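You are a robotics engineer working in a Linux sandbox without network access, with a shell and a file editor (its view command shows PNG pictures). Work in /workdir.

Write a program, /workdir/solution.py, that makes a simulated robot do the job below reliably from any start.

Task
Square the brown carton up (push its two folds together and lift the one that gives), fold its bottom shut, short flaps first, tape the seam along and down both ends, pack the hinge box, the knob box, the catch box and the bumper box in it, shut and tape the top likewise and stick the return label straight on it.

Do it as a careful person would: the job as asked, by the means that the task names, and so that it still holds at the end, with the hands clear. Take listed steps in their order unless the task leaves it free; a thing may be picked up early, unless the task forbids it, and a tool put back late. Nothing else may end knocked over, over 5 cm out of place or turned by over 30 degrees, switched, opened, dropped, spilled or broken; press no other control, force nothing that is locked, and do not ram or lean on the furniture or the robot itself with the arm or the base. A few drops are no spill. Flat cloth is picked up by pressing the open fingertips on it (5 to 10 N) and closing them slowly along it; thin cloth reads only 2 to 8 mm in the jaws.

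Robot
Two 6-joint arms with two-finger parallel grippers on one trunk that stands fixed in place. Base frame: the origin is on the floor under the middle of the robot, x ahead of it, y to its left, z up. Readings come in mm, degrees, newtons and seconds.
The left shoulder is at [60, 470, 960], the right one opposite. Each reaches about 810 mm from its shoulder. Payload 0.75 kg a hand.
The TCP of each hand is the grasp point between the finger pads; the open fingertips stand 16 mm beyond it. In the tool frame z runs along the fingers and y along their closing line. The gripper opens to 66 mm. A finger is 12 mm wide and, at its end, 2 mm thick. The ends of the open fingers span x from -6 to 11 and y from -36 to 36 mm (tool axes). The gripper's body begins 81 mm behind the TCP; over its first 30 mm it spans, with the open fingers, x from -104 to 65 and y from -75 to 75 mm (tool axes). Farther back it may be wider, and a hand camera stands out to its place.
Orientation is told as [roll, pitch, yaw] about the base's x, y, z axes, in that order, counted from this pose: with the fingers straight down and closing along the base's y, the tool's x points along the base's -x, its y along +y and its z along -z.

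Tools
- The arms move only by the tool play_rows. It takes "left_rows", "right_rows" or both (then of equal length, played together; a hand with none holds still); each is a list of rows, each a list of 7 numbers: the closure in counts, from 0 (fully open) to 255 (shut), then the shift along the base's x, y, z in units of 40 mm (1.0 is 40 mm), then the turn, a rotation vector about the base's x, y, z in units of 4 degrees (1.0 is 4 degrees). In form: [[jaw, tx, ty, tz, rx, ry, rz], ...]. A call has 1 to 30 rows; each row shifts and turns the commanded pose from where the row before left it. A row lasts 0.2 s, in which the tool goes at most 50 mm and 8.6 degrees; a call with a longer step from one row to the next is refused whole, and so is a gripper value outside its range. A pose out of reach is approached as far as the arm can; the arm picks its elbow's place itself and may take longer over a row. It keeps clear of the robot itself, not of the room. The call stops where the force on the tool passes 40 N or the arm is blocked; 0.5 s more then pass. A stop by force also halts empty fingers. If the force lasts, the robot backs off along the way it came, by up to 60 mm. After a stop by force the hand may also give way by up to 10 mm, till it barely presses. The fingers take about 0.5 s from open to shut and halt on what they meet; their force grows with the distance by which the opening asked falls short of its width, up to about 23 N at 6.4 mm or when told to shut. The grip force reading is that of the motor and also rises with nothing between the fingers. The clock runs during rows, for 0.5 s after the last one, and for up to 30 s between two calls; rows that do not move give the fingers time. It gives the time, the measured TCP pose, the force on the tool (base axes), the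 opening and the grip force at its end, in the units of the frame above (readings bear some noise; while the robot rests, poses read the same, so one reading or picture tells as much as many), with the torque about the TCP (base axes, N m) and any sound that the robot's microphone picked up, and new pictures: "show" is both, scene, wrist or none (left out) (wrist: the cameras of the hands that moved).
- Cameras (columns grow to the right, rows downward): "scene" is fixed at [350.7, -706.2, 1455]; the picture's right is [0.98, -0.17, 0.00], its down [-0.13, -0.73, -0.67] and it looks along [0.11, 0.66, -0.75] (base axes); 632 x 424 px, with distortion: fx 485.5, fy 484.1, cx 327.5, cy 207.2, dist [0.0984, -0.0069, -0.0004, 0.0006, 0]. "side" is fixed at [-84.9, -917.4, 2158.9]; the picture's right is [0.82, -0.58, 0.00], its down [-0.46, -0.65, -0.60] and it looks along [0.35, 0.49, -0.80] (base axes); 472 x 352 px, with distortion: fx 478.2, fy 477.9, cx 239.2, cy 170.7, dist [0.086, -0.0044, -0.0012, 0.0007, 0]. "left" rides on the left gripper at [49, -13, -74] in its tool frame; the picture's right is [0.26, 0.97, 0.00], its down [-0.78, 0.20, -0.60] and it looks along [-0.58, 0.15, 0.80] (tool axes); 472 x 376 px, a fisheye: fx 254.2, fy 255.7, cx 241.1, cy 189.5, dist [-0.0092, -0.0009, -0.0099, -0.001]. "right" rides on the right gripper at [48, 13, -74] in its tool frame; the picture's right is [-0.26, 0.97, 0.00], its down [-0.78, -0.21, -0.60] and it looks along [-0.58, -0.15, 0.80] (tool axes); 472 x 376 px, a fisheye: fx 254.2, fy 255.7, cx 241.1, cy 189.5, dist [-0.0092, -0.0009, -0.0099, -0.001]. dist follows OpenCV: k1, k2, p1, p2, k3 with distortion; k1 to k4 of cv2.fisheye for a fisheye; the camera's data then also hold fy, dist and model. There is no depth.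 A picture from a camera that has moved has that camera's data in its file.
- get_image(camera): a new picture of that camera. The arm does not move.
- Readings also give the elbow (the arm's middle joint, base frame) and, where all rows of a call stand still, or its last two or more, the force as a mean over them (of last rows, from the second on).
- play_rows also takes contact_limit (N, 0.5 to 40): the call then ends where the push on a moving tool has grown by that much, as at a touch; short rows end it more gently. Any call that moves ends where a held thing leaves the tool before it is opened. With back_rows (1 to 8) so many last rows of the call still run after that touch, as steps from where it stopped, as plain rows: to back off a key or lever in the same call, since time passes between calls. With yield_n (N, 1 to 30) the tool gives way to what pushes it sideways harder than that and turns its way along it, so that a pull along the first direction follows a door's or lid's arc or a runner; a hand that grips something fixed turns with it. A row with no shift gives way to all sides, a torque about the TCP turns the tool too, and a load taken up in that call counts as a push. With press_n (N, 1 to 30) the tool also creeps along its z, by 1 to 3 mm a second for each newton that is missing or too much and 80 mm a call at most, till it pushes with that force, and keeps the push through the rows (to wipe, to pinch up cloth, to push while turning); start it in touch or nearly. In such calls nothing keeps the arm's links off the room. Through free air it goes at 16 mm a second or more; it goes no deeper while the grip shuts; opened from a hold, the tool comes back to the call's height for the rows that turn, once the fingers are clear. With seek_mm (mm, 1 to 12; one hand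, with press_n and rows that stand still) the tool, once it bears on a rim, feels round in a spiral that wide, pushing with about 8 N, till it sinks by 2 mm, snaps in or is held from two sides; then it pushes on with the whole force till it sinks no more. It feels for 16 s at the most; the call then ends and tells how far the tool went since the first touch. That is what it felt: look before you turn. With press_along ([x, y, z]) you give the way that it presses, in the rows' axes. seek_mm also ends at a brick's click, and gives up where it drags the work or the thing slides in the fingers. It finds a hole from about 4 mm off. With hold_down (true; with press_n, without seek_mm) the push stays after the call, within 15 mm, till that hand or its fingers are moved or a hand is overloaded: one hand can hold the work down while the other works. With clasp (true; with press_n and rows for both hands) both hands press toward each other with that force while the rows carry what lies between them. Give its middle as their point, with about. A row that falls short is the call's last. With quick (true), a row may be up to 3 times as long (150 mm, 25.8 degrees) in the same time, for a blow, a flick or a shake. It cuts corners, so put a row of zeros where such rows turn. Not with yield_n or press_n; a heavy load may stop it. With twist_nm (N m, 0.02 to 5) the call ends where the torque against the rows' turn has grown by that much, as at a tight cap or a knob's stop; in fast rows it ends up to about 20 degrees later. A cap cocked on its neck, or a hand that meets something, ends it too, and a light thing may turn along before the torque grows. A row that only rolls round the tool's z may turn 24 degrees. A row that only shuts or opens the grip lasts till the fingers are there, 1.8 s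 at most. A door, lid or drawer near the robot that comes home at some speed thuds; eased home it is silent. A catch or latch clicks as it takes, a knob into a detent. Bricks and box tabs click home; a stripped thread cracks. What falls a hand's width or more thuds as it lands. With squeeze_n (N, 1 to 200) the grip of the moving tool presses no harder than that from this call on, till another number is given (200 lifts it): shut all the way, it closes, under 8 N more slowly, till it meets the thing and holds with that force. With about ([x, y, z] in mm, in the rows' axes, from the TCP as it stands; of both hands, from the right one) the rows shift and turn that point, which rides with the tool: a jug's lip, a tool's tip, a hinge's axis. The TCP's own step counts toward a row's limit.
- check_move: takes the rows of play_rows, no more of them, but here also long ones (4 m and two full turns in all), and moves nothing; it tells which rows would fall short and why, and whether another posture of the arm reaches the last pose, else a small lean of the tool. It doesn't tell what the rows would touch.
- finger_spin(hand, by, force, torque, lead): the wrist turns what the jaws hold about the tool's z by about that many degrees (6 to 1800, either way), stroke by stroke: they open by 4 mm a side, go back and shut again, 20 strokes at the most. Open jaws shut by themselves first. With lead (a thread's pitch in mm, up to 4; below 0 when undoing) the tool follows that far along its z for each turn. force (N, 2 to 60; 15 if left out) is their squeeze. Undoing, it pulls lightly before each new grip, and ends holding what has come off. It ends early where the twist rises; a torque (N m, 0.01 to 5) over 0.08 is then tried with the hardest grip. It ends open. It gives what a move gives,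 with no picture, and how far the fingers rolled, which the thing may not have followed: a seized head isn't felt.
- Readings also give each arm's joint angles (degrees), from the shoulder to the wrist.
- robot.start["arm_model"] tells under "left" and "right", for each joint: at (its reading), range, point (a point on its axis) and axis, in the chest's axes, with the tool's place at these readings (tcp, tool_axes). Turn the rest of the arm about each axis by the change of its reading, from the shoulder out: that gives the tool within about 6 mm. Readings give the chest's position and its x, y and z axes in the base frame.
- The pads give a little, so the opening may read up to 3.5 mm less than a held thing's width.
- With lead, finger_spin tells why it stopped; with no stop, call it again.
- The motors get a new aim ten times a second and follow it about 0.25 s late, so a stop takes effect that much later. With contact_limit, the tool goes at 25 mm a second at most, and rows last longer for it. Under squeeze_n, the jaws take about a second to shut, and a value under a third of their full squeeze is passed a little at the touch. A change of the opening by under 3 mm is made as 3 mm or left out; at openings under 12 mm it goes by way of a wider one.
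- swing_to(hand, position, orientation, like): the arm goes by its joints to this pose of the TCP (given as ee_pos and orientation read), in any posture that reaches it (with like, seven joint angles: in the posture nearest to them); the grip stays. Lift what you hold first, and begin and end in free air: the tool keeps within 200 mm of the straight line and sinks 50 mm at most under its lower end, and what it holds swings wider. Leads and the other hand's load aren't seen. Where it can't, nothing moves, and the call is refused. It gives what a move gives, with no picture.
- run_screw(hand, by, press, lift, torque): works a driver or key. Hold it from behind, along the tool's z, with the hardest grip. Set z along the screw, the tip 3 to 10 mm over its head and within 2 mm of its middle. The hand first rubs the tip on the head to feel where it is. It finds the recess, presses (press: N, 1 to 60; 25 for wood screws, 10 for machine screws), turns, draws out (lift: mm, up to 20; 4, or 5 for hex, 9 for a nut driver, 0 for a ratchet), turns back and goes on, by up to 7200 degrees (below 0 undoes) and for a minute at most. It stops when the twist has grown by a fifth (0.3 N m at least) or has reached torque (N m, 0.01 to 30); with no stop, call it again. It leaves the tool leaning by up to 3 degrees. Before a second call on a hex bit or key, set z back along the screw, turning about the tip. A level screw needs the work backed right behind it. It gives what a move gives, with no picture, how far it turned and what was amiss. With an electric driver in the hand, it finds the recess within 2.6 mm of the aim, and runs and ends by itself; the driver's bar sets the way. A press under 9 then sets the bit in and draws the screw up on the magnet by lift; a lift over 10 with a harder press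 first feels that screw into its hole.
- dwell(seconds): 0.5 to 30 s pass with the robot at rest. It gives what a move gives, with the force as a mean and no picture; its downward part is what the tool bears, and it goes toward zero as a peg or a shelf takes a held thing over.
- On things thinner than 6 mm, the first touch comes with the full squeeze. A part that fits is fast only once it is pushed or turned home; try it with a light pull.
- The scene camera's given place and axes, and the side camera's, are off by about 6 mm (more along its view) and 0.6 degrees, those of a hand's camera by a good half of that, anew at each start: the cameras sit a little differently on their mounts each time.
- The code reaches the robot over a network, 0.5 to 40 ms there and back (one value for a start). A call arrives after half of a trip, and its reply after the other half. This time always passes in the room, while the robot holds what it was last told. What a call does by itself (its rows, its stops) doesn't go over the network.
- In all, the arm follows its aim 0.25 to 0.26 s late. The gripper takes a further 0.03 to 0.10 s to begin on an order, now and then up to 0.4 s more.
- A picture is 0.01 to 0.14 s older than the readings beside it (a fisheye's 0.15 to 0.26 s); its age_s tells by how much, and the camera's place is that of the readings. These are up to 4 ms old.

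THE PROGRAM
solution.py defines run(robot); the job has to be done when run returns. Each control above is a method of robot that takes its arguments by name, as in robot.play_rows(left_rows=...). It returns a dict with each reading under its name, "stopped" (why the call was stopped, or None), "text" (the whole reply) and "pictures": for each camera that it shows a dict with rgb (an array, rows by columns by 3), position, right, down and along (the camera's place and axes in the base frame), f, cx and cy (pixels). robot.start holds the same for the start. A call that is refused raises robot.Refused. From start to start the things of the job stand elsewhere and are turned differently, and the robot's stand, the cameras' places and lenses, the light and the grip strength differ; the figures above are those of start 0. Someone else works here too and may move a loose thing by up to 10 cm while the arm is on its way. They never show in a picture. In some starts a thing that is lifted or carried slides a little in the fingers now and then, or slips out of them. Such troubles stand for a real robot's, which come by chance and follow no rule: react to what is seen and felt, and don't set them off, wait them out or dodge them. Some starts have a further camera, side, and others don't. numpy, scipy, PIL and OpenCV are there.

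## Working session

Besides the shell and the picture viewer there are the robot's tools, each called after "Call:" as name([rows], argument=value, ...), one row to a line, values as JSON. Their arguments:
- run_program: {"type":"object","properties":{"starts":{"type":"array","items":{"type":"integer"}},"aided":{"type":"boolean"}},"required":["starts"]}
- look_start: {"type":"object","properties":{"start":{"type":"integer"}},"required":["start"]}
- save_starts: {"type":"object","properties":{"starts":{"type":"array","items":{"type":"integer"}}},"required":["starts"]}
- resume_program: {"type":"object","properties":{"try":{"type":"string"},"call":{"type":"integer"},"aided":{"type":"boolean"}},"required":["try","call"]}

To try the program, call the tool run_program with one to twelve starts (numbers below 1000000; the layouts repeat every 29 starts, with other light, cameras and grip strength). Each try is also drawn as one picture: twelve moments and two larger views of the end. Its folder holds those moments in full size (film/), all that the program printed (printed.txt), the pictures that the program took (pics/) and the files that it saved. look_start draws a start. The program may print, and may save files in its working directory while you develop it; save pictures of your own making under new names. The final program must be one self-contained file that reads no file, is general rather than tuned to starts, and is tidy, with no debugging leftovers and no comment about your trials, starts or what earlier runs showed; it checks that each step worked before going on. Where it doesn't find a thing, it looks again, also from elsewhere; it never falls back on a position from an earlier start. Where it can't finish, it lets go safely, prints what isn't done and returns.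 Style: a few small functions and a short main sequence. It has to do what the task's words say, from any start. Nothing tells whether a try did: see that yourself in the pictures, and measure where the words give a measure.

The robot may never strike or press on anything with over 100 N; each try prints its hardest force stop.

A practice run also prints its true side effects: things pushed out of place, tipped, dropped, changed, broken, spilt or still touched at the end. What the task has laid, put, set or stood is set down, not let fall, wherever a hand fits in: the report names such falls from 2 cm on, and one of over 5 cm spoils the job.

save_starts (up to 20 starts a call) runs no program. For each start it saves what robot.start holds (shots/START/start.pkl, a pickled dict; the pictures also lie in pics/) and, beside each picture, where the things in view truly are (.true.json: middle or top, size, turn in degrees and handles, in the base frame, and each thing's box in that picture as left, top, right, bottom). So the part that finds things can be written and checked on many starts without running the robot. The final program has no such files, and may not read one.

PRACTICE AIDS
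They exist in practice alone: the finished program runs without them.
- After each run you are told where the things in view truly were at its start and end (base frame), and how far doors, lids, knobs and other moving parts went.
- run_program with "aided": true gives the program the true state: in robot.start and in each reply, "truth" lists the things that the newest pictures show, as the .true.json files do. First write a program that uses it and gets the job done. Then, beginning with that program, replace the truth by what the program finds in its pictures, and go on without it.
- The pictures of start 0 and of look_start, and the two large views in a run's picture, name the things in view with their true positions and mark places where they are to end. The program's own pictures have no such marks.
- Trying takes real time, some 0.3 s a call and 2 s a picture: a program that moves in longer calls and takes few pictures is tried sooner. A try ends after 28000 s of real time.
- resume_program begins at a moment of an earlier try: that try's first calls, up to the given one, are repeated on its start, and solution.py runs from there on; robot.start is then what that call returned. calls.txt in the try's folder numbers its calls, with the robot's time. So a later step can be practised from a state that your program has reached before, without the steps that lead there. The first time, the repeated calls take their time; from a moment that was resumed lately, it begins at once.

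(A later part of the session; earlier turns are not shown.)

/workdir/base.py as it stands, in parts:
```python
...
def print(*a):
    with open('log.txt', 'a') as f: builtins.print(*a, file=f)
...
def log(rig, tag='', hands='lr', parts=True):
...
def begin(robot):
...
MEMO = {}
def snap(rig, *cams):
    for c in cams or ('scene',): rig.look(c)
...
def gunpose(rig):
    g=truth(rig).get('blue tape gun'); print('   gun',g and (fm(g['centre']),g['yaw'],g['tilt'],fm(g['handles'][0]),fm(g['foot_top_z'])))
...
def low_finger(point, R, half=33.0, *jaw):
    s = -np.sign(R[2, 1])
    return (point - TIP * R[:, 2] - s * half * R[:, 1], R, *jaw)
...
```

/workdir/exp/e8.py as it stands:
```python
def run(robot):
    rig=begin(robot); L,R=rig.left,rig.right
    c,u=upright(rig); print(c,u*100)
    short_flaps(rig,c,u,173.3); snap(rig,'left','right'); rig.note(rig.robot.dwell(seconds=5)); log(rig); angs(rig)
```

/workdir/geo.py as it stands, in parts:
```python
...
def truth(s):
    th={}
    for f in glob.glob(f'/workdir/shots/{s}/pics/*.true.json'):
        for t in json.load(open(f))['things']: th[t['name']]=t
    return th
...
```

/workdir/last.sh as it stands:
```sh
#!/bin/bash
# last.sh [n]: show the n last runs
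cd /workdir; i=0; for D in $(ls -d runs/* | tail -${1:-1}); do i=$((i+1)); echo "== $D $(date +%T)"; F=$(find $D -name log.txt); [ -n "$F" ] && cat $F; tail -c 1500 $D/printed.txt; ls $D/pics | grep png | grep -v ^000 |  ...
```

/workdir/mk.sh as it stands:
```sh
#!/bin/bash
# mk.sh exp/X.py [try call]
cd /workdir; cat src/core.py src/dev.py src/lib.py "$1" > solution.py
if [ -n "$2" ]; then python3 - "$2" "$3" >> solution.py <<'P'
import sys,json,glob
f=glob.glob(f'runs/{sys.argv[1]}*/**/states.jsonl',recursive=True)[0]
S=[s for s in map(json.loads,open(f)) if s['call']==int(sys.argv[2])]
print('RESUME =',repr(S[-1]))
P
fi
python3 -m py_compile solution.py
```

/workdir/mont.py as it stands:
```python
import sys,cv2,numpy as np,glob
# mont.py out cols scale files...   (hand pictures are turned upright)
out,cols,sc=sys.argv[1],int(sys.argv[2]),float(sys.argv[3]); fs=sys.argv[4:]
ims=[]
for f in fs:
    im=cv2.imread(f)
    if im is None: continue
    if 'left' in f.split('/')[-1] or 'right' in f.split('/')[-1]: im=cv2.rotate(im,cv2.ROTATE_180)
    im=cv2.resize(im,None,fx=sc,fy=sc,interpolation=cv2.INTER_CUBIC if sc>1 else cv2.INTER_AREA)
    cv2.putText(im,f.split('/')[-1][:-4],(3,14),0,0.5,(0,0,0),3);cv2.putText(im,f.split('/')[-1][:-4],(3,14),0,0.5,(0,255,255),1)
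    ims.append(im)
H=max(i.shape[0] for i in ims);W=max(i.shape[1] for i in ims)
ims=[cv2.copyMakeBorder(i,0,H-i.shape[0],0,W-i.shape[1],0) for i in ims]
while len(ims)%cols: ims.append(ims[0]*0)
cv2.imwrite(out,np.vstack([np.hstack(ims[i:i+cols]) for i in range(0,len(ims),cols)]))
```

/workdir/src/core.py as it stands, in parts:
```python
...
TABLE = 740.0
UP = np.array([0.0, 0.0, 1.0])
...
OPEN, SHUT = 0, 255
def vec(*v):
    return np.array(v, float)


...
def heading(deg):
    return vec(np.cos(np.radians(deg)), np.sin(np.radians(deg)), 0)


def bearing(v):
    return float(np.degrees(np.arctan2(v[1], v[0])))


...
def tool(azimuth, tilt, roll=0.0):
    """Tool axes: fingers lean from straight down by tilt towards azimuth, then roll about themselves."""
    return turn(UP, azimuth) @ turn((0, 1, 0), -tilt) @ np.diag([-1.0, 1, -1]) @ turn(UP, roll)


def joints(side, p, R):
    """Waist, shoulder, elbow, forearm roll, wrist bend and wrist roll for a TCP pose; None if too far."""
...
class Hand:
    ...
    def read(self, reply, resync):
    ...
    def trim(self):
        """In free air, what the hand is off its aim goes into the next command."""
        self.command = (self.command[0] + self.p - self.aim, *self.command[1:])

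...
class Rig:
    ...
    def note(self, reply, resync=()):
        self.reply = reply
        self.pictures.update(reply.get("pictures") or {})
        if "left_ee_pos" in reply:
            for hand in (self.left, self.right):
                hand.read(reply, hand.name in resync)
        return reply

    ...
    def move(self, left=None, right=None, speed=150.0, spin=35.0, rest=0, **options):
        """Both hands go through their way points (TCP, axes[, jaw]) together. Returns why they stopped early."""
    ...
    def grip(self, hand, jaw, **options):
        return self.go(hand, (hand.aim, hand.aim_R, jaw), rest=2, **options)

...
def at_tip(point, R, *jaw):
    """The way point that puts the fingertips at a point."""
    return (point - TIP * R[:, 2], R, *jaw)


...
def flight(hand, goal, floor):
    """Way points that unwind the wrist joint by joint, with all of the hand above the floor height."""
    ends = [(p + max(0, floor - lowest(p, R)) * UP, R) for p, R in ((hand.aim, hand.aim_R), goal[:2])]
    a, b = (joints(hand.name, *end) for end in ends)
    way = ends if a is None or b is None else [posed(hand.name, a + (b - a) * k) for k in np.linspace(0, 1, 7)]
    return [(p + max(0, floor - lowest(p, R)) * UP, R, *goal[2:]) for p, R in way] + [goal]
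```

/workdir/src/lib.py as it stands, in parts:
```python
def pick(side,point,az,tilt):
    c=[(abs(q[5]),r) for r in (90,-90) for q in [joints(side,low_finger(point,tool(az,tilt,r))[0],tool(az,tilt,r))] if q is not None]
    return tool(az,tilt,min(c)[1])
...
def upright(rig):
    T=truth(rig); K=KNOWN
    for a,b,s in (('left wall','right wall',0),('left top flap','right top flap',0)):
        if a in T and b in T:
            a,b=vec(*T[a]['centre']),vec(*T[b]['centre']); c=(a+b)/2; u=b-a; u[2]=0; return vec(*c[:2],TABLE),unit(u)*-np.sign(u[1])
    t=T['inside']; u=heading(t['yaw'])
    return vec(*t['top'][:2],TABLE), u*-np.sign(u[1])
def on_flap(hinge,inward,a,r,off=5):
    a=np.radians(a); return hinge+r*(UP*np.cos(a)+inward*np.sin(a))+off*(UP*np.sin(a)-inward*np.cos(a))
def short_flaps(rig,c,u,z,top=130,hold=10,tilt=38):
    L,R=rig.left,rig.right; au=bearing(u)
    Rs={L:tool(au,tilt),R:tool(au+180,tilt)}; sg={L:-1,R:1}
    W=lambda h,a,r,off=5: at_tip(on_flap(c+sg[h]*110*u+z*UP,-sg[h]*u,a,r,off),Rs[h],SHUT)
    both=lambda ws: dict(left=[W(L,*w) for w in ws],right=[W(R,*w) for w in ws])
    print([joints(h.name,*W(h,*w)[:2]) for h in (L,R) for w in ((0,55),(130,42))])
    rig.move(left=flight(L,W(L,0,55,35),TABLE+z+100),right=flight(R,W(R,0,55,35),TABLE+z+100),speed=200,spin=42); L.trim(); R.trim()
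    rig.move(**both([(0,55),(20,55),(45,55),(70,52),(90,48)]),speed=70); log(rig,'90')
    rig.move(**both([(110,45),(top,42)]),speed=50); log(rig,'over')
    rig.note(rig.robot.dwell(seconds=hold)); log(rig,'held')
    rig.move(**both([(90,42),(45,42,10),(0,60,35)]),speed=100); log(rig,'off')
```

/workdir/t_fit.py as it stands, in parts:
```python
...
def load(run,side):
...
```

```bash
cd /workdir; cat exp/e2.py | head -80; grep -l gun runs/*/log.txt; ls v | head -50; python3 - <<'E'
import json,glob
for f in glob.glob('/workdir/shots/2/**/*.true.json',recursive=True):
    for t in json.load(open(f)):
        if 'gun' in t['name']: print(f,t)
E
```

```text
def A(rig):
    L,R=rig.left,rig.right
    c,u,v=flat_frame(truth(rig)); au=bearing(u); lf=c-187*u; rf=c+187*u
    RL=tool(au+20,2); RR=tool(au+180-20,20)
    rig.move(left=at_tip(lf-10*u+80*UP,RL,SHUT),right=at_tip(rf+14*u+80*UP,RR,SHUT))
    rig.move(left=at_tip(lf-10*u+10*UP,RL),right=at_tip(rf+14*u+4*UP,RR))
    feel(rig,L,-UP,24,3); feel(rig,R,-UP,24,3); log(rig,'felt')
    rig.shift(L,-6*UP)
    z=hover(rig,R); log(rig,'hover')
    for k in range(5):
        rig.shift(R,-10*u+(z+2-R.p[2])*UP,speed=40); log(rig,f'in{k}')
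    snap(rig,'right','left')
    rig.shift(R,18*UP,speed=30); log(rig,'up')
    rad=unit((R.p-SHOULDER['right'])*[1,1,0])
    for k in range(8):
        if rig.move(right=(R.aim-4*u+2*rad*0,R.aim_R),left=(L.aim+2*u,L.aim_R),speed=20,rest=3): break
        log(rig,f'p{k}')
        if truth(rig).get('left wall',{}).get('now',0)>5: break
    snap(rig,'right','left','scene'); log(rig)
def B(rig):
    L,R=rig.left,rig.right
    c,u,v=flat_frame(truth(rig)); au=bearing(u); lf=c-185*u
    P=lambda s,w,z: lf+s*u+w*v+z*UP
    RL=tool(au+30,25); RR=tool(au+180-15,48,90)
    if not feasible('right',low_finger(P(385,-105,0),RR)[0],RR): RR=tool(au+180-15,48,-90); print('other roll')
    print(joints('right',low_finger(P(385,-105,0),RR)[0],RR))
    rig.move(left=at_tip(P(130,0,80),RL,SHUT),right=low_finger(P(385,-105,80),RR))
    rig.move(left=at_tip(P(130,0,15),RL),right=low_finger(P(385,-105,8),RR))
    feel(rig,L,-UP,24,3); feel(rig,R,-UP,30,3); log(rig,'felt'); print(ltip(R))
    z=hover(rig,R); log(rig,'hover'); snap(rig,'right')
    for k in range(4):
        rig.shift(R,-8*u+(z+1-R.p[2])*UP,speed=40); log(rig,f'in{k}'); print(ltip(R))
    snap(rig,'right')
    for a in (15,30,50,70,85):
        rig.move(right=low_finger(P(352,-50-55*np.cos(np.radians(a)),12+55*np.sin(np.radians(a))),RR),speed=50); log(rig,f'a{a}')
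    snap(rig,'right','scene'); log(rig)
    rig.shift(R,50*u-30*v,rest=3); angs(rig)
    rig.move(left=at_tip(P(130,0,60),RL)); angs(rig)
    RL=tool(au+55,35)
    rig.move(left=[at_tip(P(120,-150,70),RL),at_tip(P(175,-130,30),RL),at_tip(P(185,-100,10),RL)],right=[low_finger(P(400,-20,60),RR),low_finger(P(388,-20,8),RR)])
    feel(rig,L,-UP,24,3); feel(rig,R,-UP,30,3); log(rig,'felt'); snap(rig,'left')
    z=hover(rig,R)
    for k in range(3):
        rig.shift(R,-10*u+(z+1-R.p[2])*UP,speed=40)
    log(rig,'under')
    for a in (8,15,25,35):
        rig.move(right=low_finger(P(208+150*np.cos(np.radians(a)),-20,4+150*np.sin(np.radians(a))),RR),speed=50); log(rig,f'w{a}')
    snap(rig,'left','right','scene'); log(rig)
    rig.shift(R,50*u,rest=3); angs(rig)
    rig.shift(L,-60*v+40*UP,rest=10); angs(rig); snap(rig); angs(rig)
def C(rig):
    L,R=rig.left,rig.right
    c,u,v=flat_frame(truth(rig))
    rig.move(right=(vec(430,-380,930),tool(0,0))); snap(rig,'right')
    g=truth(rig)['blue tape gun']; a=g['yaw']; ex=heading(a); ey=heading(a+90)
    h=vec(*g['centre'])-72*ex-17*ey
    RR=tool(a,10)
    rig.move(right=(h+100*UP,RR),left=(vec(380,150,950),tool(-60,60)))
    rig.move(right=(h-8*UP,RR),speed=80)
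    rig.grip(R,SHUT)
    rig.move(right=[(h+200*UP+40*ex,RR),(h+300*UP+20*ex,RR)],speed=120)
    p=c+10*u; av=bearing(v)
    RR=tool(av,0); RL=tool(av-75,55)
    rig.move(right=(vec(p[0],p[1],1040),RR),left=at_tip(c-120*u-30*v+30*UP,RL,0),rest=3)
    rig.move(right=(R.aim,RR),squeeze_n=7,rest=15); rig.move(right=(R.aim,RR),squeeze_n=200,rest=5); snap(rig,'left'); gunpose(rig)
    t=0
    for k in range(2):
        t+=truth(rig)['blue tape gun']['tilt']-90; RR=tool(av,t); rig.move(right=(R.aim,RR),rest=2); gunpose(rig)
    feel(rig,L,-UP,40,4)
    rig.move(right=(vec(p[0],p[1],1000),RR),speed=80); gunpose(rig)
    feel(rig,R,-UP,50,4); snap(rig,'left'); log(rig,'felt'); gunpose(rig)
    for k in range(3):
        rig.shift(R,35*u,speed=40); snap(rig,'left'); log(rig,'drag','r'); gunpose(rig)
    rig.shift(R,25*UP,speed=40); snap(rig,'left'); log(rig,'lift','r'); gunpose(rig)
    rig.shift(R,25*UP,speed=40); snap(rig,'left'); log(rig,'lift','r'); gunpose(rig)
    rig.shift(R,40*UP-30*u,speed=40); snap(rig,'left','scene'); log(rig,'lift','r'); gunpose(rig)
def D(rig):
    L,R=rig.left,rig.right
    T=truth(rig); t=T['return label']; c=vec(*t['centre']); az=t['yaw']+90; d=heading(az)
    RL=tool(az,62,90); e=c-57*d
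runs/006_start22/log.txt
runs/007_start6/log.txt
runs/009_start14/log.txt
runs/010_start22/log.txt
a.png
b.png
c.png
m.pngTraceback (most recent call last):
  File "<stdin>", line 4, in <module>
TypeError: string indices must be integers, not 'str'
```

```bash
cd /workdir; cat runs/010_start22/log.txt | cut -c1-200; ls runs/010_start22/pics/*.png runs/007_start6/pics/*.png| xargs -n1 basename | tr '\n' ' '; python3 mont.py v/a.png 3 1.0 $(ls runs/010_start22/pics/*.png | grep -v 000_ | head -9)
```

```text
  #7 left hand out of reach, approached as far as the arm can row 8 (row 8: joint 4, 6 at its end (1 is at the shoulder); short by 29.0 mm and 2.0 degrees)
   gun ('357,-159,957', -172.0, 97, '372,-174,1050', '801,1114')
   gun ('369,-155,949', 163.0, 91, '375,-172,1042', '794,1104')
   gun ('370,-154,948', 95.0, 90, '374,-172,1041', '794,1102')
   gun ('369,-154,915', 65.0, 89, '372,-173,1008', '760,1070')
[felt] #29 l: tip 310,42,783 e -1,-1,1 F -1,2,2 w66 | r: tip 367,-174,977 e 22,-53,13 F 2,4,9 w22 | lw=2 carton:319,-42,746 y-74 t2 inside:277,-56,822 y-74
   gun ('370,-153,905', 64.0, 89, '374,-172,998', '750,1059')
[drag] #31 r: tip 378,-207,975 e 22,-52,11 F 2,3,9 w22 | lw=2 carton:319,-42,746 y-74 t2 inside:277,-56,822 y-74
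   gun ('381,-187,903', 39.0, 89, '384,-205,997', '749,1058')
[drag] #33 r: tip 387,-241,974 e 22,-52,10 F 4,4,8 w22 | lw=2 carton:319,-42,746 y-74 t2 inside:277,-56,822 y-74
   gun ('391,-221,902', 34.0, 89, '394,-239,995', '748,1056')
[drag] #35 r: tip 396,-277,966 e 22,-55,2 F 7,3,-2 w22 | lw=2 carton:319,-41,742 y-74 inside:276,-54,818 y-74
   gun ('399,-258,894', -161.0, 91, '404,-275,987', '740,1048')
[lift] #37 r: tip 393,-279,984 e 19,-57,-6 F 2,1,-6 w22 | lw=2 carton:319,-41,742 y-74 inside:276,-54,818 y-74
   gun ('394,-261,910', -155.0, 92, '401,-277,1004', '756,1065')
[lift] #39 r: tip 396,-279,1008 e 21,-56,-6 F 1,1,-8 w22 | lw=2 carton:319,-41,742 y-74 inside:276,-54,818 y-74
   gun ('397,-260,935', -155.0, 92, '403,-276,1029', '780,1090')
[lift] #42 r: tip 388,-249,1058 e 22,-55,4 F -4,-3,-7 w22 | lw=2 carton:319,-41,742 y-74 inside:276,-54,818 y-74
   gun ('391,-229,986', 155.0, 90, '395,-246,1079', '832,1140')
000_left.png 000_right.png 000_scene.png 000_side.png 002_right.png 006_right.png 010_right.png 011_scene.png 013_left.png 014_scene.png 015_right.png 017_left.png 029_left.png 032_left.png 034_left.png 036_left.png 038_left.png 039_scene.png 000_left.png 000_right.png 000_scene.png 000_side.png 002_right.png 013_left.png 035_left.png 037_left.png 039_left.png 041_left.png 044_left.png 046_left.png 048_left.png 049_scene.png 
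```

View /workdir/v/a.png

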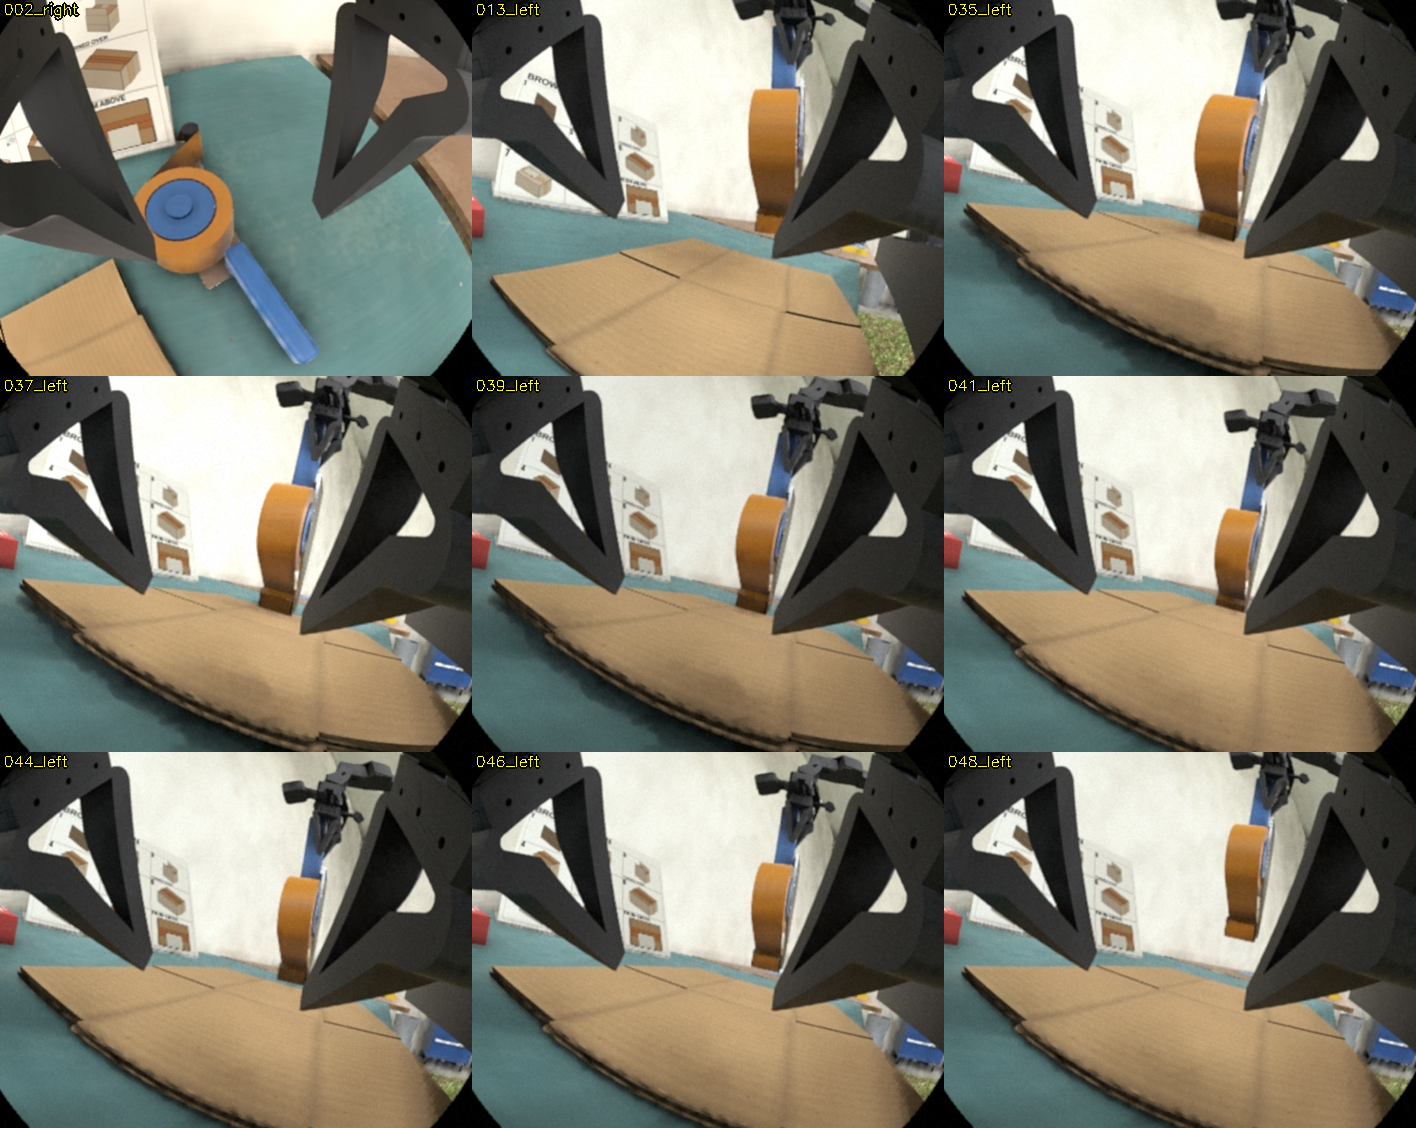

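```bash
cd /workdir; ls runs/00[3-9]*/pics/*right.png runs/00[3-9]*/pics/*scene.png | head -70 | tr '\n' ' '; python3 - <<'E'
import cv2,numpy as np
a=cv2.imread('/workdir/runs/010_start22/pics/002_right.png')[100:376,100:340]
b=cv2.imread('/workdir/shots/28/pics/000_scene.png') if cv2.imread('/workdir/shots/28/pics/000_scene.png') is not None else None
import glob
print(glob.glob('/workdir/shots/28/*'),glob.glob('/workdir/pics/*')[:5])
cv2.imwrite('/workdir/v/a.png',cv2.resize(a,None,fx=3.5,fy=3.5,interpolation=cv2.INTER_CUBIC))
E
cat geo.py; cat t_gun.py
```

```text
runs/003_start0/pics/000_right.png runs/003_start0/pics/000_scene.png runs/003_start0/pics/001_right.png runs/003_start0/pics/001_scene.png runs/003_start0/pics/004_right.png runs/003_start0/pics/005_right.png runs/003_start0/pics/006_right.png runs/003_start0/pics/008_right.png runs/003_start0/pics/009_right.png runs/003_start0/pics/013_scene.png runs/004_start15/pics/000_right.png runs/004_start15/pics/000_scene.png runs/004_start15/pics/002_scene.png runs/004_start15/pics/004_right.png runs/004_start15/pics/013_scene.png runs/004_start15/pics/015_right.png runs/004_start15/pics/017_scene.png runs/004_start15/pics/019_right.png runs/004_start15/pics/021_scene.png runs/004_start15/pics/023_scene.png runs/004_start15/pics/025_scene.png runs/004_start15/pics/027_scene.png runs/004_start15/pics/029_scene.png runs/004_start15/pics/031_scene.png runs/004_start15/pics/033_scene.png runs/004_start15/pics/035_scene.png runs/004_start15/pics/037_scene.png runs/004_start15/pics/039_scene.png runs/005_start15/pics/000_right.png runs/005_start15/pics/000_scene.png runs/005_start15/pics/007_right.png runs/005_start15/pics/009_scene.png runs/005_start15/pics/011_scene.png runs/005_start15/pics/013_scene.png runs/005_start15/pics/015_scene.png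 runs/005_start15/pics/017_scene.png runs/005_start15/pics/019_scene.png runs/006_start15/pics/000_right.png runs/006_start15/pics/000_scene.png runs/006_start15/pics/011_right.png runs/006_start15/pics/013_scene.png runs/006_start15/pics/015_scene.png runs/006_start15/pics/017_scene.png runs/006_start15/pics/019_scene.png runs/006_start15/pics/021_scene.png runs/006_start15/pics/023_scene.png runs/006_start22/pics/000_right.png runs/006_start22/pics/000_scene.png runs/006_start22/pics/002_right.png runs/006_start22/pics/005_right.png runs/006_start22/pics/007_right.png runs/006_start22/pics/009_right.png runs/006_start22/pics/012_right.png runs/006_start22/pics/013_scene.png runs/006_start22/pics/019_scene.png runs/006_start22/pics/022_scene.png runs/006_start22/pics/023_right.png runs/007_start15/pics/000_right.png runs/007_start15/pics/000_scene.png runs/007_start15/pics/014_scene.png runs/007_start15/pics/024_scene.png runs/007_start15/pics/026_scene.png runs/007_start22/pics/000_right.png runs/007_start22/pics/000_scene.png runs/007_start22/pics/014_right.png runs/007_start22/pics/015_scene.png runs/007_start22/pics/024_right.png runs/007_start22/pics/025_scene.png runs/007_start22/pics/027_scene.png runs/007_start6/pics/000_right.png ['/workdir/shots/28/start.pkl', '/workdir/shots/28/pics'] []
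import numpy as np, cv2, pickle, json, glob
from scipy.spatial.transform import Rotation as Rot
def project(c,P):
    P=np.asarray(P,float); d=P-np.asarray(c['position'])
    X=d@np.asarray(c['right']);Y=d@np.asarray(c['down']);Z=d@np.asarray(c['along'])
    k=c['dist']
    if c['model']=='fisheye':
        r=np.hypot(X,Y)+1e-9; t=np.arctan2(r,Z); t2=t*t
        s=t*(1+t2*(k[0]+t2*(k[1]+t2*(k[2]+t2*k[3]))))/r
        x,y=X*s,Y*s; bad=t>1.25
    else:
        x,y=X/Z,Y/Z; r2=x*x+y*y; g=1+r2*(k[0]+r2*(k[1]+r2*k[4])); bad=(Z<=0)|(r2>1.5)
        x,y=x*g+2*k[2]*x*y+k[3]*(r2+2*x*x),y*g+k[2]*(r2+2*y*y)+2*k[3]*x*y
    uv=np.stack([c['f']*x+c['cx'],c['fy']*y+c['cy']],-1); uv[bad]=-1e4
    return uv
def topview(c,z=740,x=(150,950),y=(-850,550),s=2.):
    xs=np.arange(x[1],x[0],-s);ys=np.arange(y[1],y[0],-s)
    X,Y=np.meshgrid(xs,ys,indexing='ij')
    uv=project(c,np.stack([X,Y,X*0+z],-1)).astype(np.float32)
    return cv2.remap(c['rgb'],uv[...,0],uv[...,1],cv2.INTER_LINEAR)
def start(s): return pickle.load(open(f'/workdir/shots/{s}/start.pkl','rb'))
def truth(s):
    th={}
    for f in glob.glob(f'/workdir/shots/{s}/pics/*.true.json'):
        for t in json.load(open(f))['things']: th[t['name']]=t
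    return th
def loadpic(f):
    c=json.load(open(f[:-4]+'.json')); c['rgb']=cv2.imread(f)[:,:,::-1].copy(); return c
from geo import *
def gunview(c,g,z,s=0.4):
    a=np.radians(g['yaw']); ex=np.array([np.cos(a),np.sin(a),0]); ey=np.array([-np.sin(a),np.cos(a),0])
    xs=np.arange(180,-180,-s); ys=np.arange(90,-90,-s); X,Y=np.meshgrid(xs,ys,indexing='ij')
    P=np.array([*g['centre'][:2],z])+X[...,None]*ex+Y[...,None]*ey
    uv=project(c,P).astype(np.float32); im=cv2.remap(c['rgb'],uv[...,0],uv[...,1],cv2.INTER_CUBIC)[:,:,::-1].copy()
    for x in range(-150,151,50): cv2.line(im,(0,int((180-x)/s)),(449,int((180-x)/s)),(255,255,255),1); cv2.putText(im,str(x),(2,int((180-x)/s)-2),0,0.4,(0,0,255))
    for y in range(-50,51,50): cv2.line(im,(int((90-y)/s),0),(int((90-y)/s),899),(255,255,255),1)
    return im
g0={'centre':[578,-456,769],'yaw':29}; g22={'centre':[495,-366,769],'yaw':13}
ims=[gunview(start(0)['pictures']['scene'],g0,794),gunview(start(22)['pictures']['scene'],g22,794),gunview(start(22)['pictures']['side'],g22,794),gunview(start(22)['pictures']['side'],g22,742)]
cv2.imwrite('v/a.png',np.hstack(ims))
ims=[cv2.imread('P2/015_left.png')[::-1,::-1][150:330,200:380],cv2.imread('P2/019_scene.png')[80:260,330:510],cv2.imread('P2/022_scene.png')[100:280,330:510],cv2.imread('runs/003_start0/pics/004_right.png')[::-1,::-1][196:376,292:472]]
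cv2.imwrite('v/b.png',cv2.resize(np.hstack(ims),None,fx=2.5,fy=2.5,interpolation=cv2.INTER_CUBIC))
```

View /workdir/v/a.png

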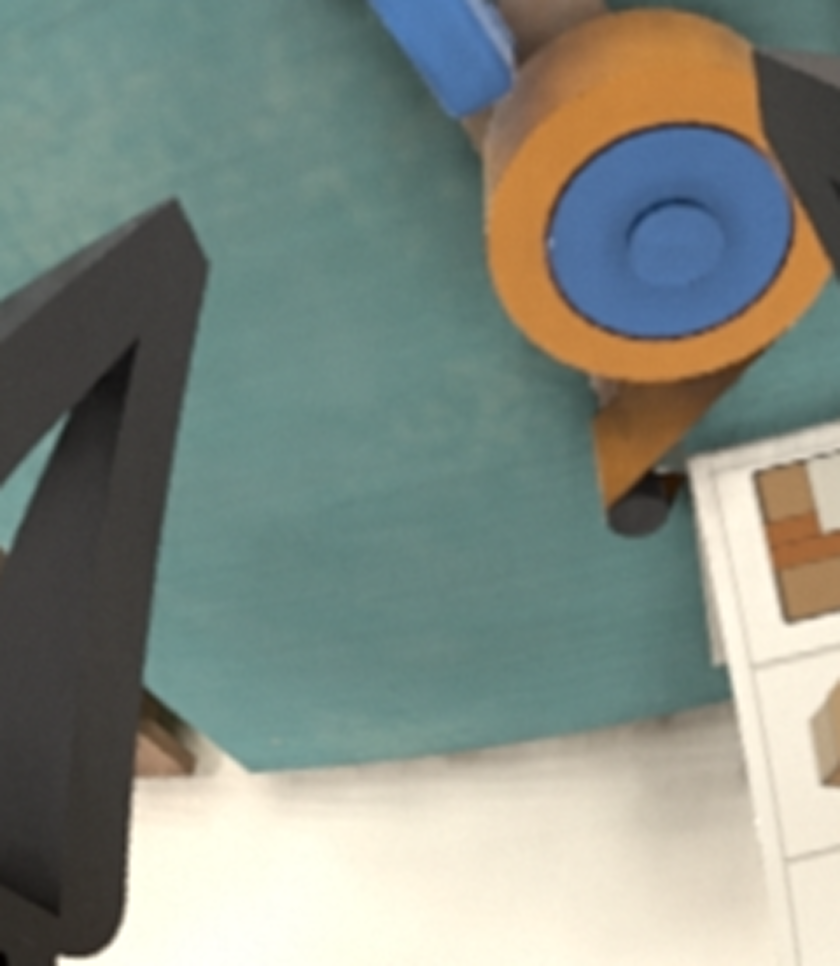

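```bash
cd /workdir; for r in 006_start22 007_start6 009_start14; do echo $r; grep -i -B1 "gun" runs/$r/log.txt | cut -c1-170 | head -24; done; python3 - <<'E'
from geo import *
for s in range(29):
    t=truth(s); print(s,[ (t[n]['centre'],t[n]['yaw']) for n in ('blue tape gun','label feeder') if n in t], end='; ')
print(truth(2)['blue tape gun'])
E
```

```text
006_start22
{'name': 'blue tape gun', 'centre': [495.0, -366.0, 769.0], 'size': [307.0, 125.0, 58.0], 'yaw': 13.0, 'tilt': 0, 'foot_top_z': [740.0, 798.0], 'handles': [[408.0, -404.0
[down] #6 r: tip 426,-396,755 e -0,-0,10 F 1,-0,2 w66 | lw=2 carton:319,-41,742 y-74 inside:276,-54,818 y-74 pe gun:495,-366,769 y13
[grip] #8 r: tip 425,-396,753 e -1,0,8 F 0,-0,3 w24 | lw=2 carton:319,-41,742 y-74 inside:276,-54,818 y-74 pe gun:494,-364,769 y12
[lift] #11 r: tip 420,-397,894 e -6,-1,-9 F 1,1,-8 w22 | lw=2 carton:319,-41,742 y-74 inside:276,-54,818 y-74 pe gun:474,-358,857 y21 t40
{'name': 'blue tape gun', 'centre': [474.0, -358.0, 857.0], 'size': [307.0, 125.0, 58.0], 'yaw': 21.0, 'tilt': 40, 'foot_top_z': [735.0, 979.0], 'handles': [[413.0, -400.
[show] #13 r: tip 397,-253,982 e -3,-3,-2 F -4,-2,-5 w22 | lw=2 inside:276,-54,818 y-74 pe gun:423,-205,928 y43 t55
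{'name': 'blue tape gun', 'centre': [423.0, -205.0, 928.0], 'size': [307.0, 125.0, 58.0], 'yaw': 43.0, 'tilt': 55, 'foot_top_z': [785.0, 1071.0], 'handles': [[395.0, -254
[show] #16 r: tip 429,-249,1086 e -0,1,2 F -7,-3,-8 w22 | lw=2 inside:276,-54,818 y-74 pe gun:413,-209,1022 y91 t67
{'name': 'blue tape gun', 'centre': [413.0, -209.0, 1022.0], 'size': [307.0, 125.0, 58.0], 'yaw': 91.0, 'tilt': 67, 'foot_top_z': [868.0, 1176.0], 'handles': [[431.0, -24
  #17 right hand out of reach, approached as far as the arm can row 4 (row 4: joint 5 at its end (1 is at the shoulder); short by 4.0 mm and 5.0 degrees)
[hang] #20 r: tip 431,-243,1090 e 1,-36,-15 F -8,-7,-10 w22 | lw=2 inside:276,-54,818 y-74 pe gun:416,-230,1016 y65 t89
{'name': 'blue tape gun', 'centre': [416.0, -230.0, 1016.0], 'size': [307.0, 125.0, 58.0], 'yaw': 65.0, 'tilt': 89, 'foot_top_z': [862.0, 1170.0], 'handles': [[433.0, -23
007_start6
[down] #5 r: tip 565,-505,752 e -7,-1,4 F -6,1,5 w66 | lw=2 carton:493,-78,742 y-79 inside:450,-86,818 y-79 pe gun:602,-461,772 y37 t4
[grip] #6 r: tip 566,-504,751 e -6,0,3 F -4,1,4 w24 | lw=2 carton:493,-78,742 y-79 inside:450,-86,818 y-79 pe gun:604,-463,769 y39
--
[up] #9 r: tip 637,-452,958 e -23,-15,-12 F -6,0,-4 w23 |
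   gun ([642.0, -412.0, 915.0], 47.0, 45, [[606.0, -474.0, 977.0]], [779.0, 1051.0])
--
[show] #13 l: tip 396,70,975 e 0,0,0 F 3,-4,0 w66 | r: tip 612,-431,860 e 0,0,0 F 6,0,-6 w21 | lw=2 carton:493,-78,742 y-79 inside:450,-86,818 y-79
   gun ([647.0, -398.0, 855.0], 32.0, 29, [[585.0, -458.0, 894.0]], [749.0, 961.0])
--
  #14 stops so far 1, the hardest at 40 N
   gun ([649.0, -399.0, 859.0], 32.0, 30, [[586.0, -459.0, 899.0]], [752.0, 966.0])
--
[low] #17 r: tip 601,-421,835 e 0,0,0 F -11,-2,-4 w22 |
   gun ([640.0, -386.0, 833.0], 27.0, 25, [[570.0, -440.0, 866.0]], [736.0, 930.0])
--
[felt] #26 r: tip 604,-423,802 e 3,-2,8 F 1,0,1 w22 |
   gun ([645.0, -388.0, 810.0], 25.0, 17, [[569.0, -442.0, 828.0]], [736.0, 883.0])
--
[drag] #28 r: tip 601,-459,795 e 1,2,1 F 5,0,-1 w22 | lw=2 carton:493,-78,742 y-79 inside:450,-86,818 y-79
   gun ([643.0, -423.0, 805.0], 25.0, 15, [[566.0, -478.0, 819.0]], [736.0, 873.0])
--
[drag] #30 r: tip 601,-500,796 e 0,2,1 F -12,1,-2 w22 | lw=2 carton:493,-78,742 y-79 inside:450,-86,818 y-79
   gun ([643.0, -464.0, 805.0], 24.0, 15, [[566.0, -517.0, 819.0]], [736.0, 873.0])
--
009_start14
[down] #4 r: tip 406,-449,757 e 0,0,12 F 1,-0,2 w66 | lw=2 carton:458,-8,742 y-94 inside:413,-4,818 y-94 pe gun:475,-443,769 y-9
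[up] #7 r: tip 426,-453,1042 e 1,-1,-11 F 2,-1,-8 w22 |
   gun ('485,-445,1011', -10.0, 38, '409,-450,1068', '892,1130')
[show] #10 l: tip 417,-13,841 e -3,3,-3 F -3,3,3 w66 | r: tip 448,-142,1042 e 1,1,-2 F -8,-7,-8 w22 | lw=2 carton:458,-8,742 y-94 inside:413,-4,818 y-94
   gun ('498,-123,1001', -1.0, 47, '434,-140,1069', '867,1134')
   gun ('441,-121,972', 173.0, 98, '454,-140,1064', '815,1129')
   gun ('441,-120,973', 171.0, 98, '454,-140,1065', '816,1130')
  #14 left hand out of reach, approached as far as the arm can row 4 (row 4: joint 4, 6 at its end (1 is at the shoulder); short by 15.0 mm and 7.0 degrees)
   gun ('441,-120,973', 171.0, 98, '454,-140,1065', '816,1131')
[low] #17 r: tip 448,-143,974 e 1,-0,-5 F 8,7,2 w22 |
   gun ('439,-123,905', 176.0, 99, '454,-141,997', '748,1061')
[felt] #20 r: tip 448,-142,974 e 1,-0,5 F 5,6,10 w22 |
   gun ('440,-122,905', 176.0, 99, '454,-140,997', '748,1061')
[drag] #22 r: tip 446,-180,973 e -1,2,4 F 6,5,8 w22 | lw=2 carton:458,-8,746 y-94 t2 inside:413,-7,822 y-94
   gun ('439,-160,904', 176.0, 99, '453,-178,996', '747,1060')
[drag] #24 r: tip 447,-220,971 e -0,2,2 F 6,6,6 w22 | lw=2 carton:458,-8,746 y-94 t2 inside:413,-7,822 y-94
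   gun ('439,-201,902', 177.0, 99, '453,-219,994', '746,1058')
[drag] #26 r: tip 446,-261,963 e -1,1,-6 F 8,4,-0 w22 | lw=2 carton:458,-8,742 y-94 inside:413,-4,818 y-94
   gun ('438,-242,894', 180.0, 100, '453,-259,986', '737,1050')
[lift] #29 r: tip 447,-263,1006 e 1,-0,-13 F 1,0,-8 w22 | lw=2 carton:458,-8,742 y-94 inside:413,-4,818 y-94
   gun ('438,-244,937', -178.0, 101, '454,-261,1029', '780,1094')
0 [([689.0, 210.0, 777.0], -70.0)]; 1 []; 2 [([533.0, -604.0, 769.0], 3.0)]; 3 [([596.0, 155.0, 777.0], -90.0)]; 4 []; 5 [([561.0, 50.0, 777.0], -90.0)]; 6 [([663.0, 268.0, 777.0], -75.0)]; 7 []; 8 []; 9 []; 10 [([495.0, -673.0, 769.0], 20.0)]; 11 [([605.0, 151.0, 777.0], -68.0)]; 12 [([654.0, 134.0, 777.0], -104.0)]; 13 []; 14 [([636.0, 181.0, 777.0], -94.0)]; 15 [([556.0, 320.0, 777.0], -93.0)]; 16 []; 17 []; 18 []; 19 []; 20 [([646.0, 155.0, 777.0], -90.0)]; 21 []; 22 [([549.0, 257.0, 777.0], -84.0)]; 23 [([596.0, 144.0, 777.0], -81.0)]; 24 [([599.0, 147.0, 777.0], -63.0)]; 25 [([614.0, 51.0, 777.0], -119.0)]; 26 []; 27 [([694.0, 186.0, 777.0], -90.0)]; 28 [([565.0, -587.0, 769.0], 21.0)]; {'name': 'blue tape gun', 'centre': [533.0, -604.0, 769.0], 'size': [307.0, 125.0, 58.0], 'yaw': 3.0, 'tilt': 0, 'foot_top_z': [740.0, 798.0], 'handles': [[441.0, -626.0, 769.0]]}
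```

```bash
cd /workdir; cat >> src/lib.py <<'E'
def long_flaps(rig,c,u,z,ul=-65,ur=35,tilt=48):
    L,R=rig.left,rig.right; au=bearing(u); v=np.cross(UP,u)
    RL,RR=tool(au,tilt),tool(au+180,tilt)
    near=lambda a,r,off=6: at_tip(on_flap(c-76*v+ur*u+z*UP,v,a,r,off),RR,SHUT)
    far=lambda a,r,off=2: at_tip(on_flap(c+76*v+ul*u+z*UP,-v,a,r,off)-33*v,RL,OPEN)
    up=lambda w:(w[0]+60*UP,*w[1:])
    rig.move(left=flight(L,up(far(0,50,28)),TABLE+z+95),right=flight(R,up(near(0,58,28)),TABLE+z+95),speed=200,spin=42); L.trim(); R.trim()
    rig.move(left=far(0,50,28),right=near(0,58,28),speed=100)
    rig.move(right=[near(0,58),near(20,58),near(45,56)],left=[far(-10,50),far(5,50),far(20,50)],speed=60); log(rig,'45')
    rig.move(right=[near(70,54),near(90,52)],left=[far(40,48),far(60,46)],speed=60); log(rig,'90')
    rig.move(right=[near(92,52,0)],left=[far(75,44),far(90,43,-3)],speed=60); log(rig,'both')
    rig.move(right=[near(90,52,60)],speed=100); log(rig,'held')
def find_gun(rig):
    R=rig.right
    rig.move(right=flight(R,(vec(440,-480,980),tool(0,5),OPEN),TABLE+220),speed=200,spin=42); snap(rig,'right')
    g=truth(rig)['blue tape gun']; MEMO['gun']=[*g['centre'],g['yaw']]; print(MEMO['gun'])
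def take_gun(rig,at=-80):
    R=rig.right; g=MEMO['gun']; a=g[3]; ex,ey=heading(a),heading(a+90)
    h=vec(*g[:3])+at*ex-17*ey; RR=tool(a,8)
    rig.move(right=(h+70*UP,RR,OPEN)); R.trim()
    rig.move(right=(h-3*UP,RR),speed=80); rig.grip(R,SHUT); log(rig,'gun','r')
    rig.move(right=[(h+120*UP+30*ex,RR),(h+290*UP,RR)],speed=120)
E
cat > exp/e9.py <<'E'
def run(robot):
    rig=begin(robot); L,R=rig.left,rig.right
    c,u=upright(rig); v=np.cross(UP,u); MEMO['c']=c; MEMO['u']=u
    long_flaps(rig,c,u,177.3); snap(rig,'left','right')
    find_gun(rig); take_gun(rig)
    RR=tool(bearing(v),55)
    rig.move(right=(vec(430,-380,1180),RR),spin=30)
    rig.move(right=(R.aim,RR),squeeze_n=6,rest=12); rig.move(right=(R.aim,RR),squeeze_n=200,rest=5); snap(rig,'left','scene'); gunpose(rig); log(rig)
E
./mk.sh exp/e9.py 028_start6 55
```

```text
(no output)
```

Call:
resume_program(try="028_start6", call=55, aided=true)

```text
start 6: the program crashed; ended at 108 s after 10 calls; force stops 0; side effects: none; picture: runs/029_start6/film.png
truly, at the start (base frame, mm): brown carton middle [493.0, -78.0, 742.0], turned -79.0 degrees; hinge box middle [391.0, 192.0, 755.0], turned 93.0 degrees; brown carton inside top [450.0, -86.0, 818.0], turned -79.0 degrees; knob box middle [530.0, 343.0, 760.0], turned -116.0 degrees; catch box middle [477.0, 127.0, 754.0], turned 36.0 degrees; bumper box middle [597.0, 144.0, 752.0], turned -108.0 degrees; return label middle [637.0, 261.0, 815.0], turned -75.0 degrees; brown carton front bottom flap middle [406.0, -94.0, 742.0], turned to 0.0 degrees (shut 90.0, open 0.0); brown carton left bottom flap middle [404.0, -59.0, 748.0], turned to 0.0 degrees (shut 90.0, open 0.0); brown carton back bottom flap middle [434.0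, -242.0, 751.0], turned to 0.0 degrees (shut 90.0, open 0.0); label feeder middle [663.0, 268.0, 777.0], turned -75.0 degrees; brown carton right bottom flap middle [444.0, -275.0, 744.0], turned to -0.0 degrees (shut 90.0, open 0.0); brown carton left wall middle [487.0, -43.0, 748.0], turned to 2.0 degrees (shut 90.0, open 0.0); brown carton back wall middle [521.0, -225.0, 751.0], turned to 178.0 degrees (shut 90.0, open 0.0); brown carton right wall middle [528.0, -260.0, 744.0], turned to 2.0 degrees (shut 90.0, open 0.0); brown carton left top flap middle [570.0, -28.0, 748.0], turned to 0.0 degrees (shut 90.0, open 0.0)
truly, at the end (base frame, mm): brown carton middle [467.0, -193.0, 866.0], turned -16.0 degrees; hinge box middle [391.0, 192.0, 755.0], turned 93.0 degrees; brown carton inside top [489.0, -119.0, 911.0], turned -16.0 degrees; knob box middle [530.0, 343.0, 760.0], turned -116.0 degrees; catch box middle [477.0, 127.0, 754.0], turned 36.0 degrees; bumper box middle [597.0, 144.0, 752.0], turned -108.0 degrees; return label middle [637.0, 261.0, 815.0], turned -75.0 degrees; brown carton left bottom flap middle [418.0, -100.0, 925.0], turned to 71.8 degrees (shut 90.0, open 0.0); brown carton back bottom flap middle [515.0, -48.0, 955.0], turned to 1.7 degrees (shut 90.0, open 0.0); brown carton left wall middle [384.0, -88.0, 866.0], turned to 88.0 degrees (shut 90.0, open 0.0); brown carton back wall middle [515.0, -47.0, 866.0], turned to 92.0 degrees (shut 90.0, open 0.0); brown carton left top flap middle [384.0, -88.0, 782.0], turned to -0.0 degrees (shut 90.0, open 0.0); brown carton back top flap middle [515.0, -48.0, 778.0], turned to 1.1 degrees (shut 90.0, open 0.0); brown carton front bottom flap middle [467.0, -192.0, 955.0], turned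 to 1.2 degrees (shut 90.0, open 0.0); brown carton right bottom flap middle [564.0, -140.0, 925.0], turned to 72.4 degrees (shut 90.0, open 0.0); brown carton right wall middle [598.0, -151.0, 866.0], turned to 88.0 degrees (shut 90.0, open 0.0)
truly, parts that move: brown carton front bottom flap turns from 90 (shut) to 0 (open) degrees: 0 at the start, 0 to 9.1 on the way, 1.2 at the end; brown carton left bottom flap turns from 90 (shut) to 0 (open) degrees: 0 at the start, 0 to 120.1 on the way, 71.8 at the end; brown carton back bottom flap turns from 90 (shut) to 0 (open) degrees: 0 at the start, -6.9 to 9 on the way, 1.7 at the end; brown carton right bottom flap turns from 90 (shut) to 0 (open) degrees: -0 at the start, -0 to 122 on the way, 72.4 at the end; brown carton left wall turns from 90 (shut) to 0 (open) degrees: 2 at the start, 2 to 89.9 on the way, 88 at the end; brown carton back wall turns from 90 (shut) to 0 (open) degrees: 178 at the start, 90.1 to 178 on the way, 92 at the end; brown carton right wall turns from 90 (shut) to 0 (open) degrees: 2 at the start, 2 to 89.9 on the way, 88 at the end; brown carton left top flap turns from 90 (shut) to 0 (open) degrees: 0 at the start, 0 to 0 on the way, -0 at the end
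Traceback (most recent call last):
  File "solution.py", line 450, in run
    find_gun(rig); take_gun(rig)
    ~~~~~~~~^^^^^
  File "solution.py", line 439, in find_gun
    g=truth(rig)['blue tape gun']; MEMO['gun']=[*g['centre'],g['yaw']]; print(MEMO['gun'])
      ~~~~~~~~~~^^^^^^^^^^^^^^^^^
KeyError: 'blue tape gun'
```

```bash
cd /workdir; ./last.sh; python3 mont.py v/a.png 2 1.2 $(ls P/*.png | grep -v 000_)
```

```text
== runs/029_start6 19:22:00
[45] #58 l: tip 471,-5,964 e 24,19,-1 F 14,-2,1 w66 | r: tip 366,-110,977 e -5,9,15 F -12,-6,13 w0 | Kbf=9 Ktf=4 fbf=9 lbf=72 lw=90 rbf=73 carton:367,-82,866 y-84 t90 inside:443,-74,911 y-84
[90] #59 l: tip 460,2,959 e 36,25,17 F 15,-3,5 w66 | r: tip 387,-115,944 e -1,5,21 F -8,-6,21 w0 | Kbf=9 fbf=9 ftf=-2 lbf=72 lw=90 rbf=73 carton:388,-111,866 y-65 t90 inside:458,-79,911 y-65
[both] #60 l: tip 465,5,935 e 44,27,20 F 12,2,13 w66 | r: tip 389,-114,944 e 1,6,28 F -9,-10,26 w0 | Kbf=9 fbf=9 ftf=-3 lbf=73 lw=90 rbf=73 carton:390,-111,866 y-65 t90 inside:459,-78,911 y-65
[held] #61 l: tip 452,-1,924 e 33,21,9 F 6,4,7 w66 | r: tip 386,-120,973 e -1,1,-4 F -3,-3,-6 w0 | Kbf=2 Ktf=-5 fbf=8 lbf=95 lw=88 rbf=72 carton:371,-126,896 y-61 t101 inside:445,-85,924 y-61
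Traceback (most recent call last):
  File "solution.py", line 450, in run
    find_gun(rig); take_gun(rig)
    ~~~~~~~~^^^^^
  File "solution.py", line 439, in find_gun
    g=truth(rig)['blue tape gun']; MEMO['gun']=[*g['centre'],g['yaw']]; print(MEMO['gun'])
      ~~~~~~~~~~^^^^^^^^^^^^^^^^^
KeyError: 'blue tape gun'
081_left 082_right 085_right 
```

View /workdir/v/a.png

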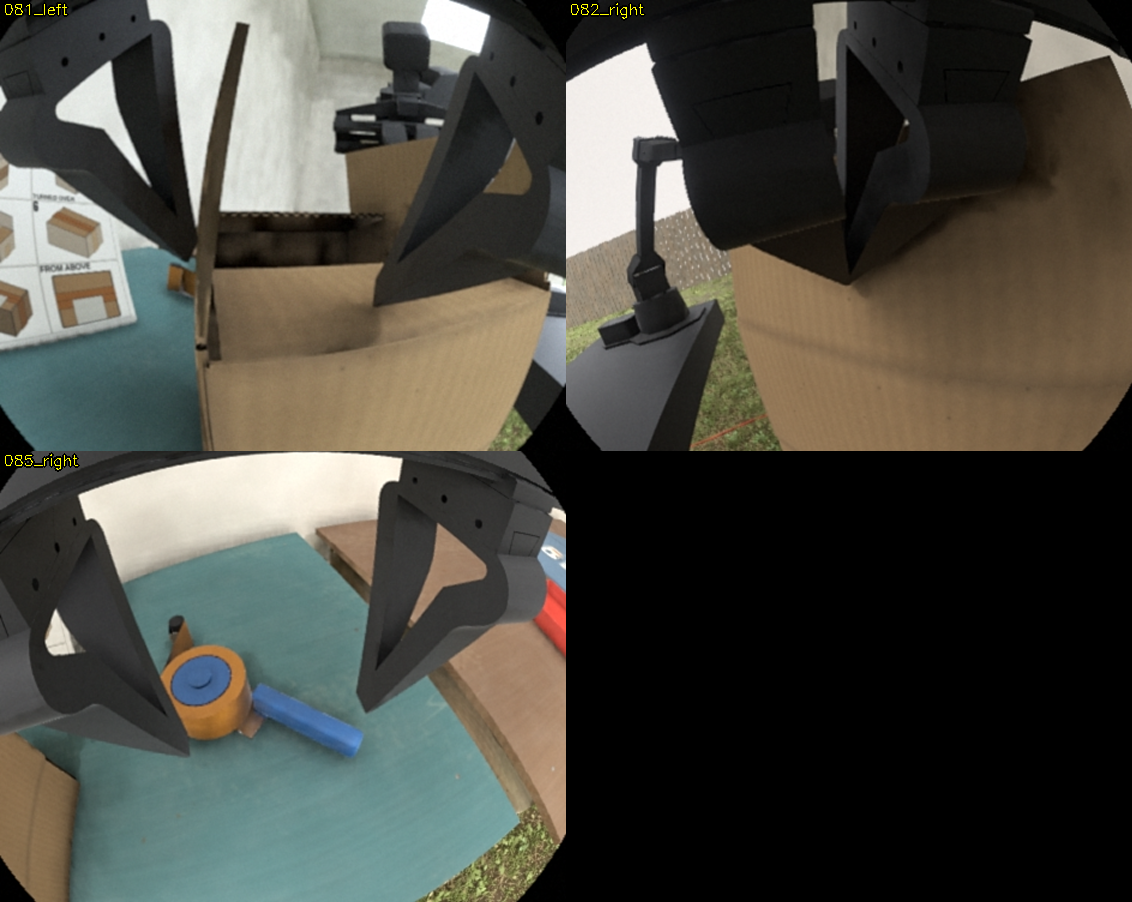

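```bash
cd /workdir; python3 - <<'E'
s=open('/workdir/src/lib.py').read()
i=s.index('def short_flaps'); j=s.index('def long_flaps')
s=s[:i]+'''def high_finger(point,R,*jaw):
    return low_finger(point,R,-33.0,*jaw)
def short_flaps(rig,c,u,z,top=150,hold=12,tilt=30):
    L,R=rig.left,rig.right; au=bearing(u); sg={L:-1,R:1}
    Rs={h:pick(h.name,c+sg[h]*110*u+z*UP,au+90+90*sg[h],tilt) for h in (L,R)}
    W=lambda h,a,r,off=3: high_finger(on_flap(c+sg[h]*110*u+z*UP,-sg[h]*u,a,r,off),Rs[h],OPEN)
    both=lambda ws: dict(left=[W(L,*w) for w in ws],right=[W(R,*w) for w in ws])
    print([joints(h.name,*W(h,*w)[:2]) for h in (L,R) for w in ((0,55),(130,42))])
    rig.move(left=flight(L,W(L,0,55,35),TABLE+z+100),right=flight(R,W(R,0,55,35),TABLE+z+100),speed=200,spin=42); L.trim(); R.trim()
    rig.move(**both([(0,55),(20,55),(45,55),(70,52),(90,50)]),speed=70); log(rig,'90')
    rig.move(**both([(110,48),(130,48)]),speed=50); log(rig,'over')
    rig.move(**both([(top,48)]),speed=50); log(rig,'over')
    rig.note(rig.robot.dwell(seconds=hold)); log(rig,'held')
    rig.move(**both([(120,42),(90,42),(45,42,10),(0,60,35)]),speed=100); log(rig,'off')
'''+s[j:]
open('/workdir/src/lib.py','w').write(s)
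E
./mk.sh exp/e8.py 027_start6 47
```

```text
(no output)
```

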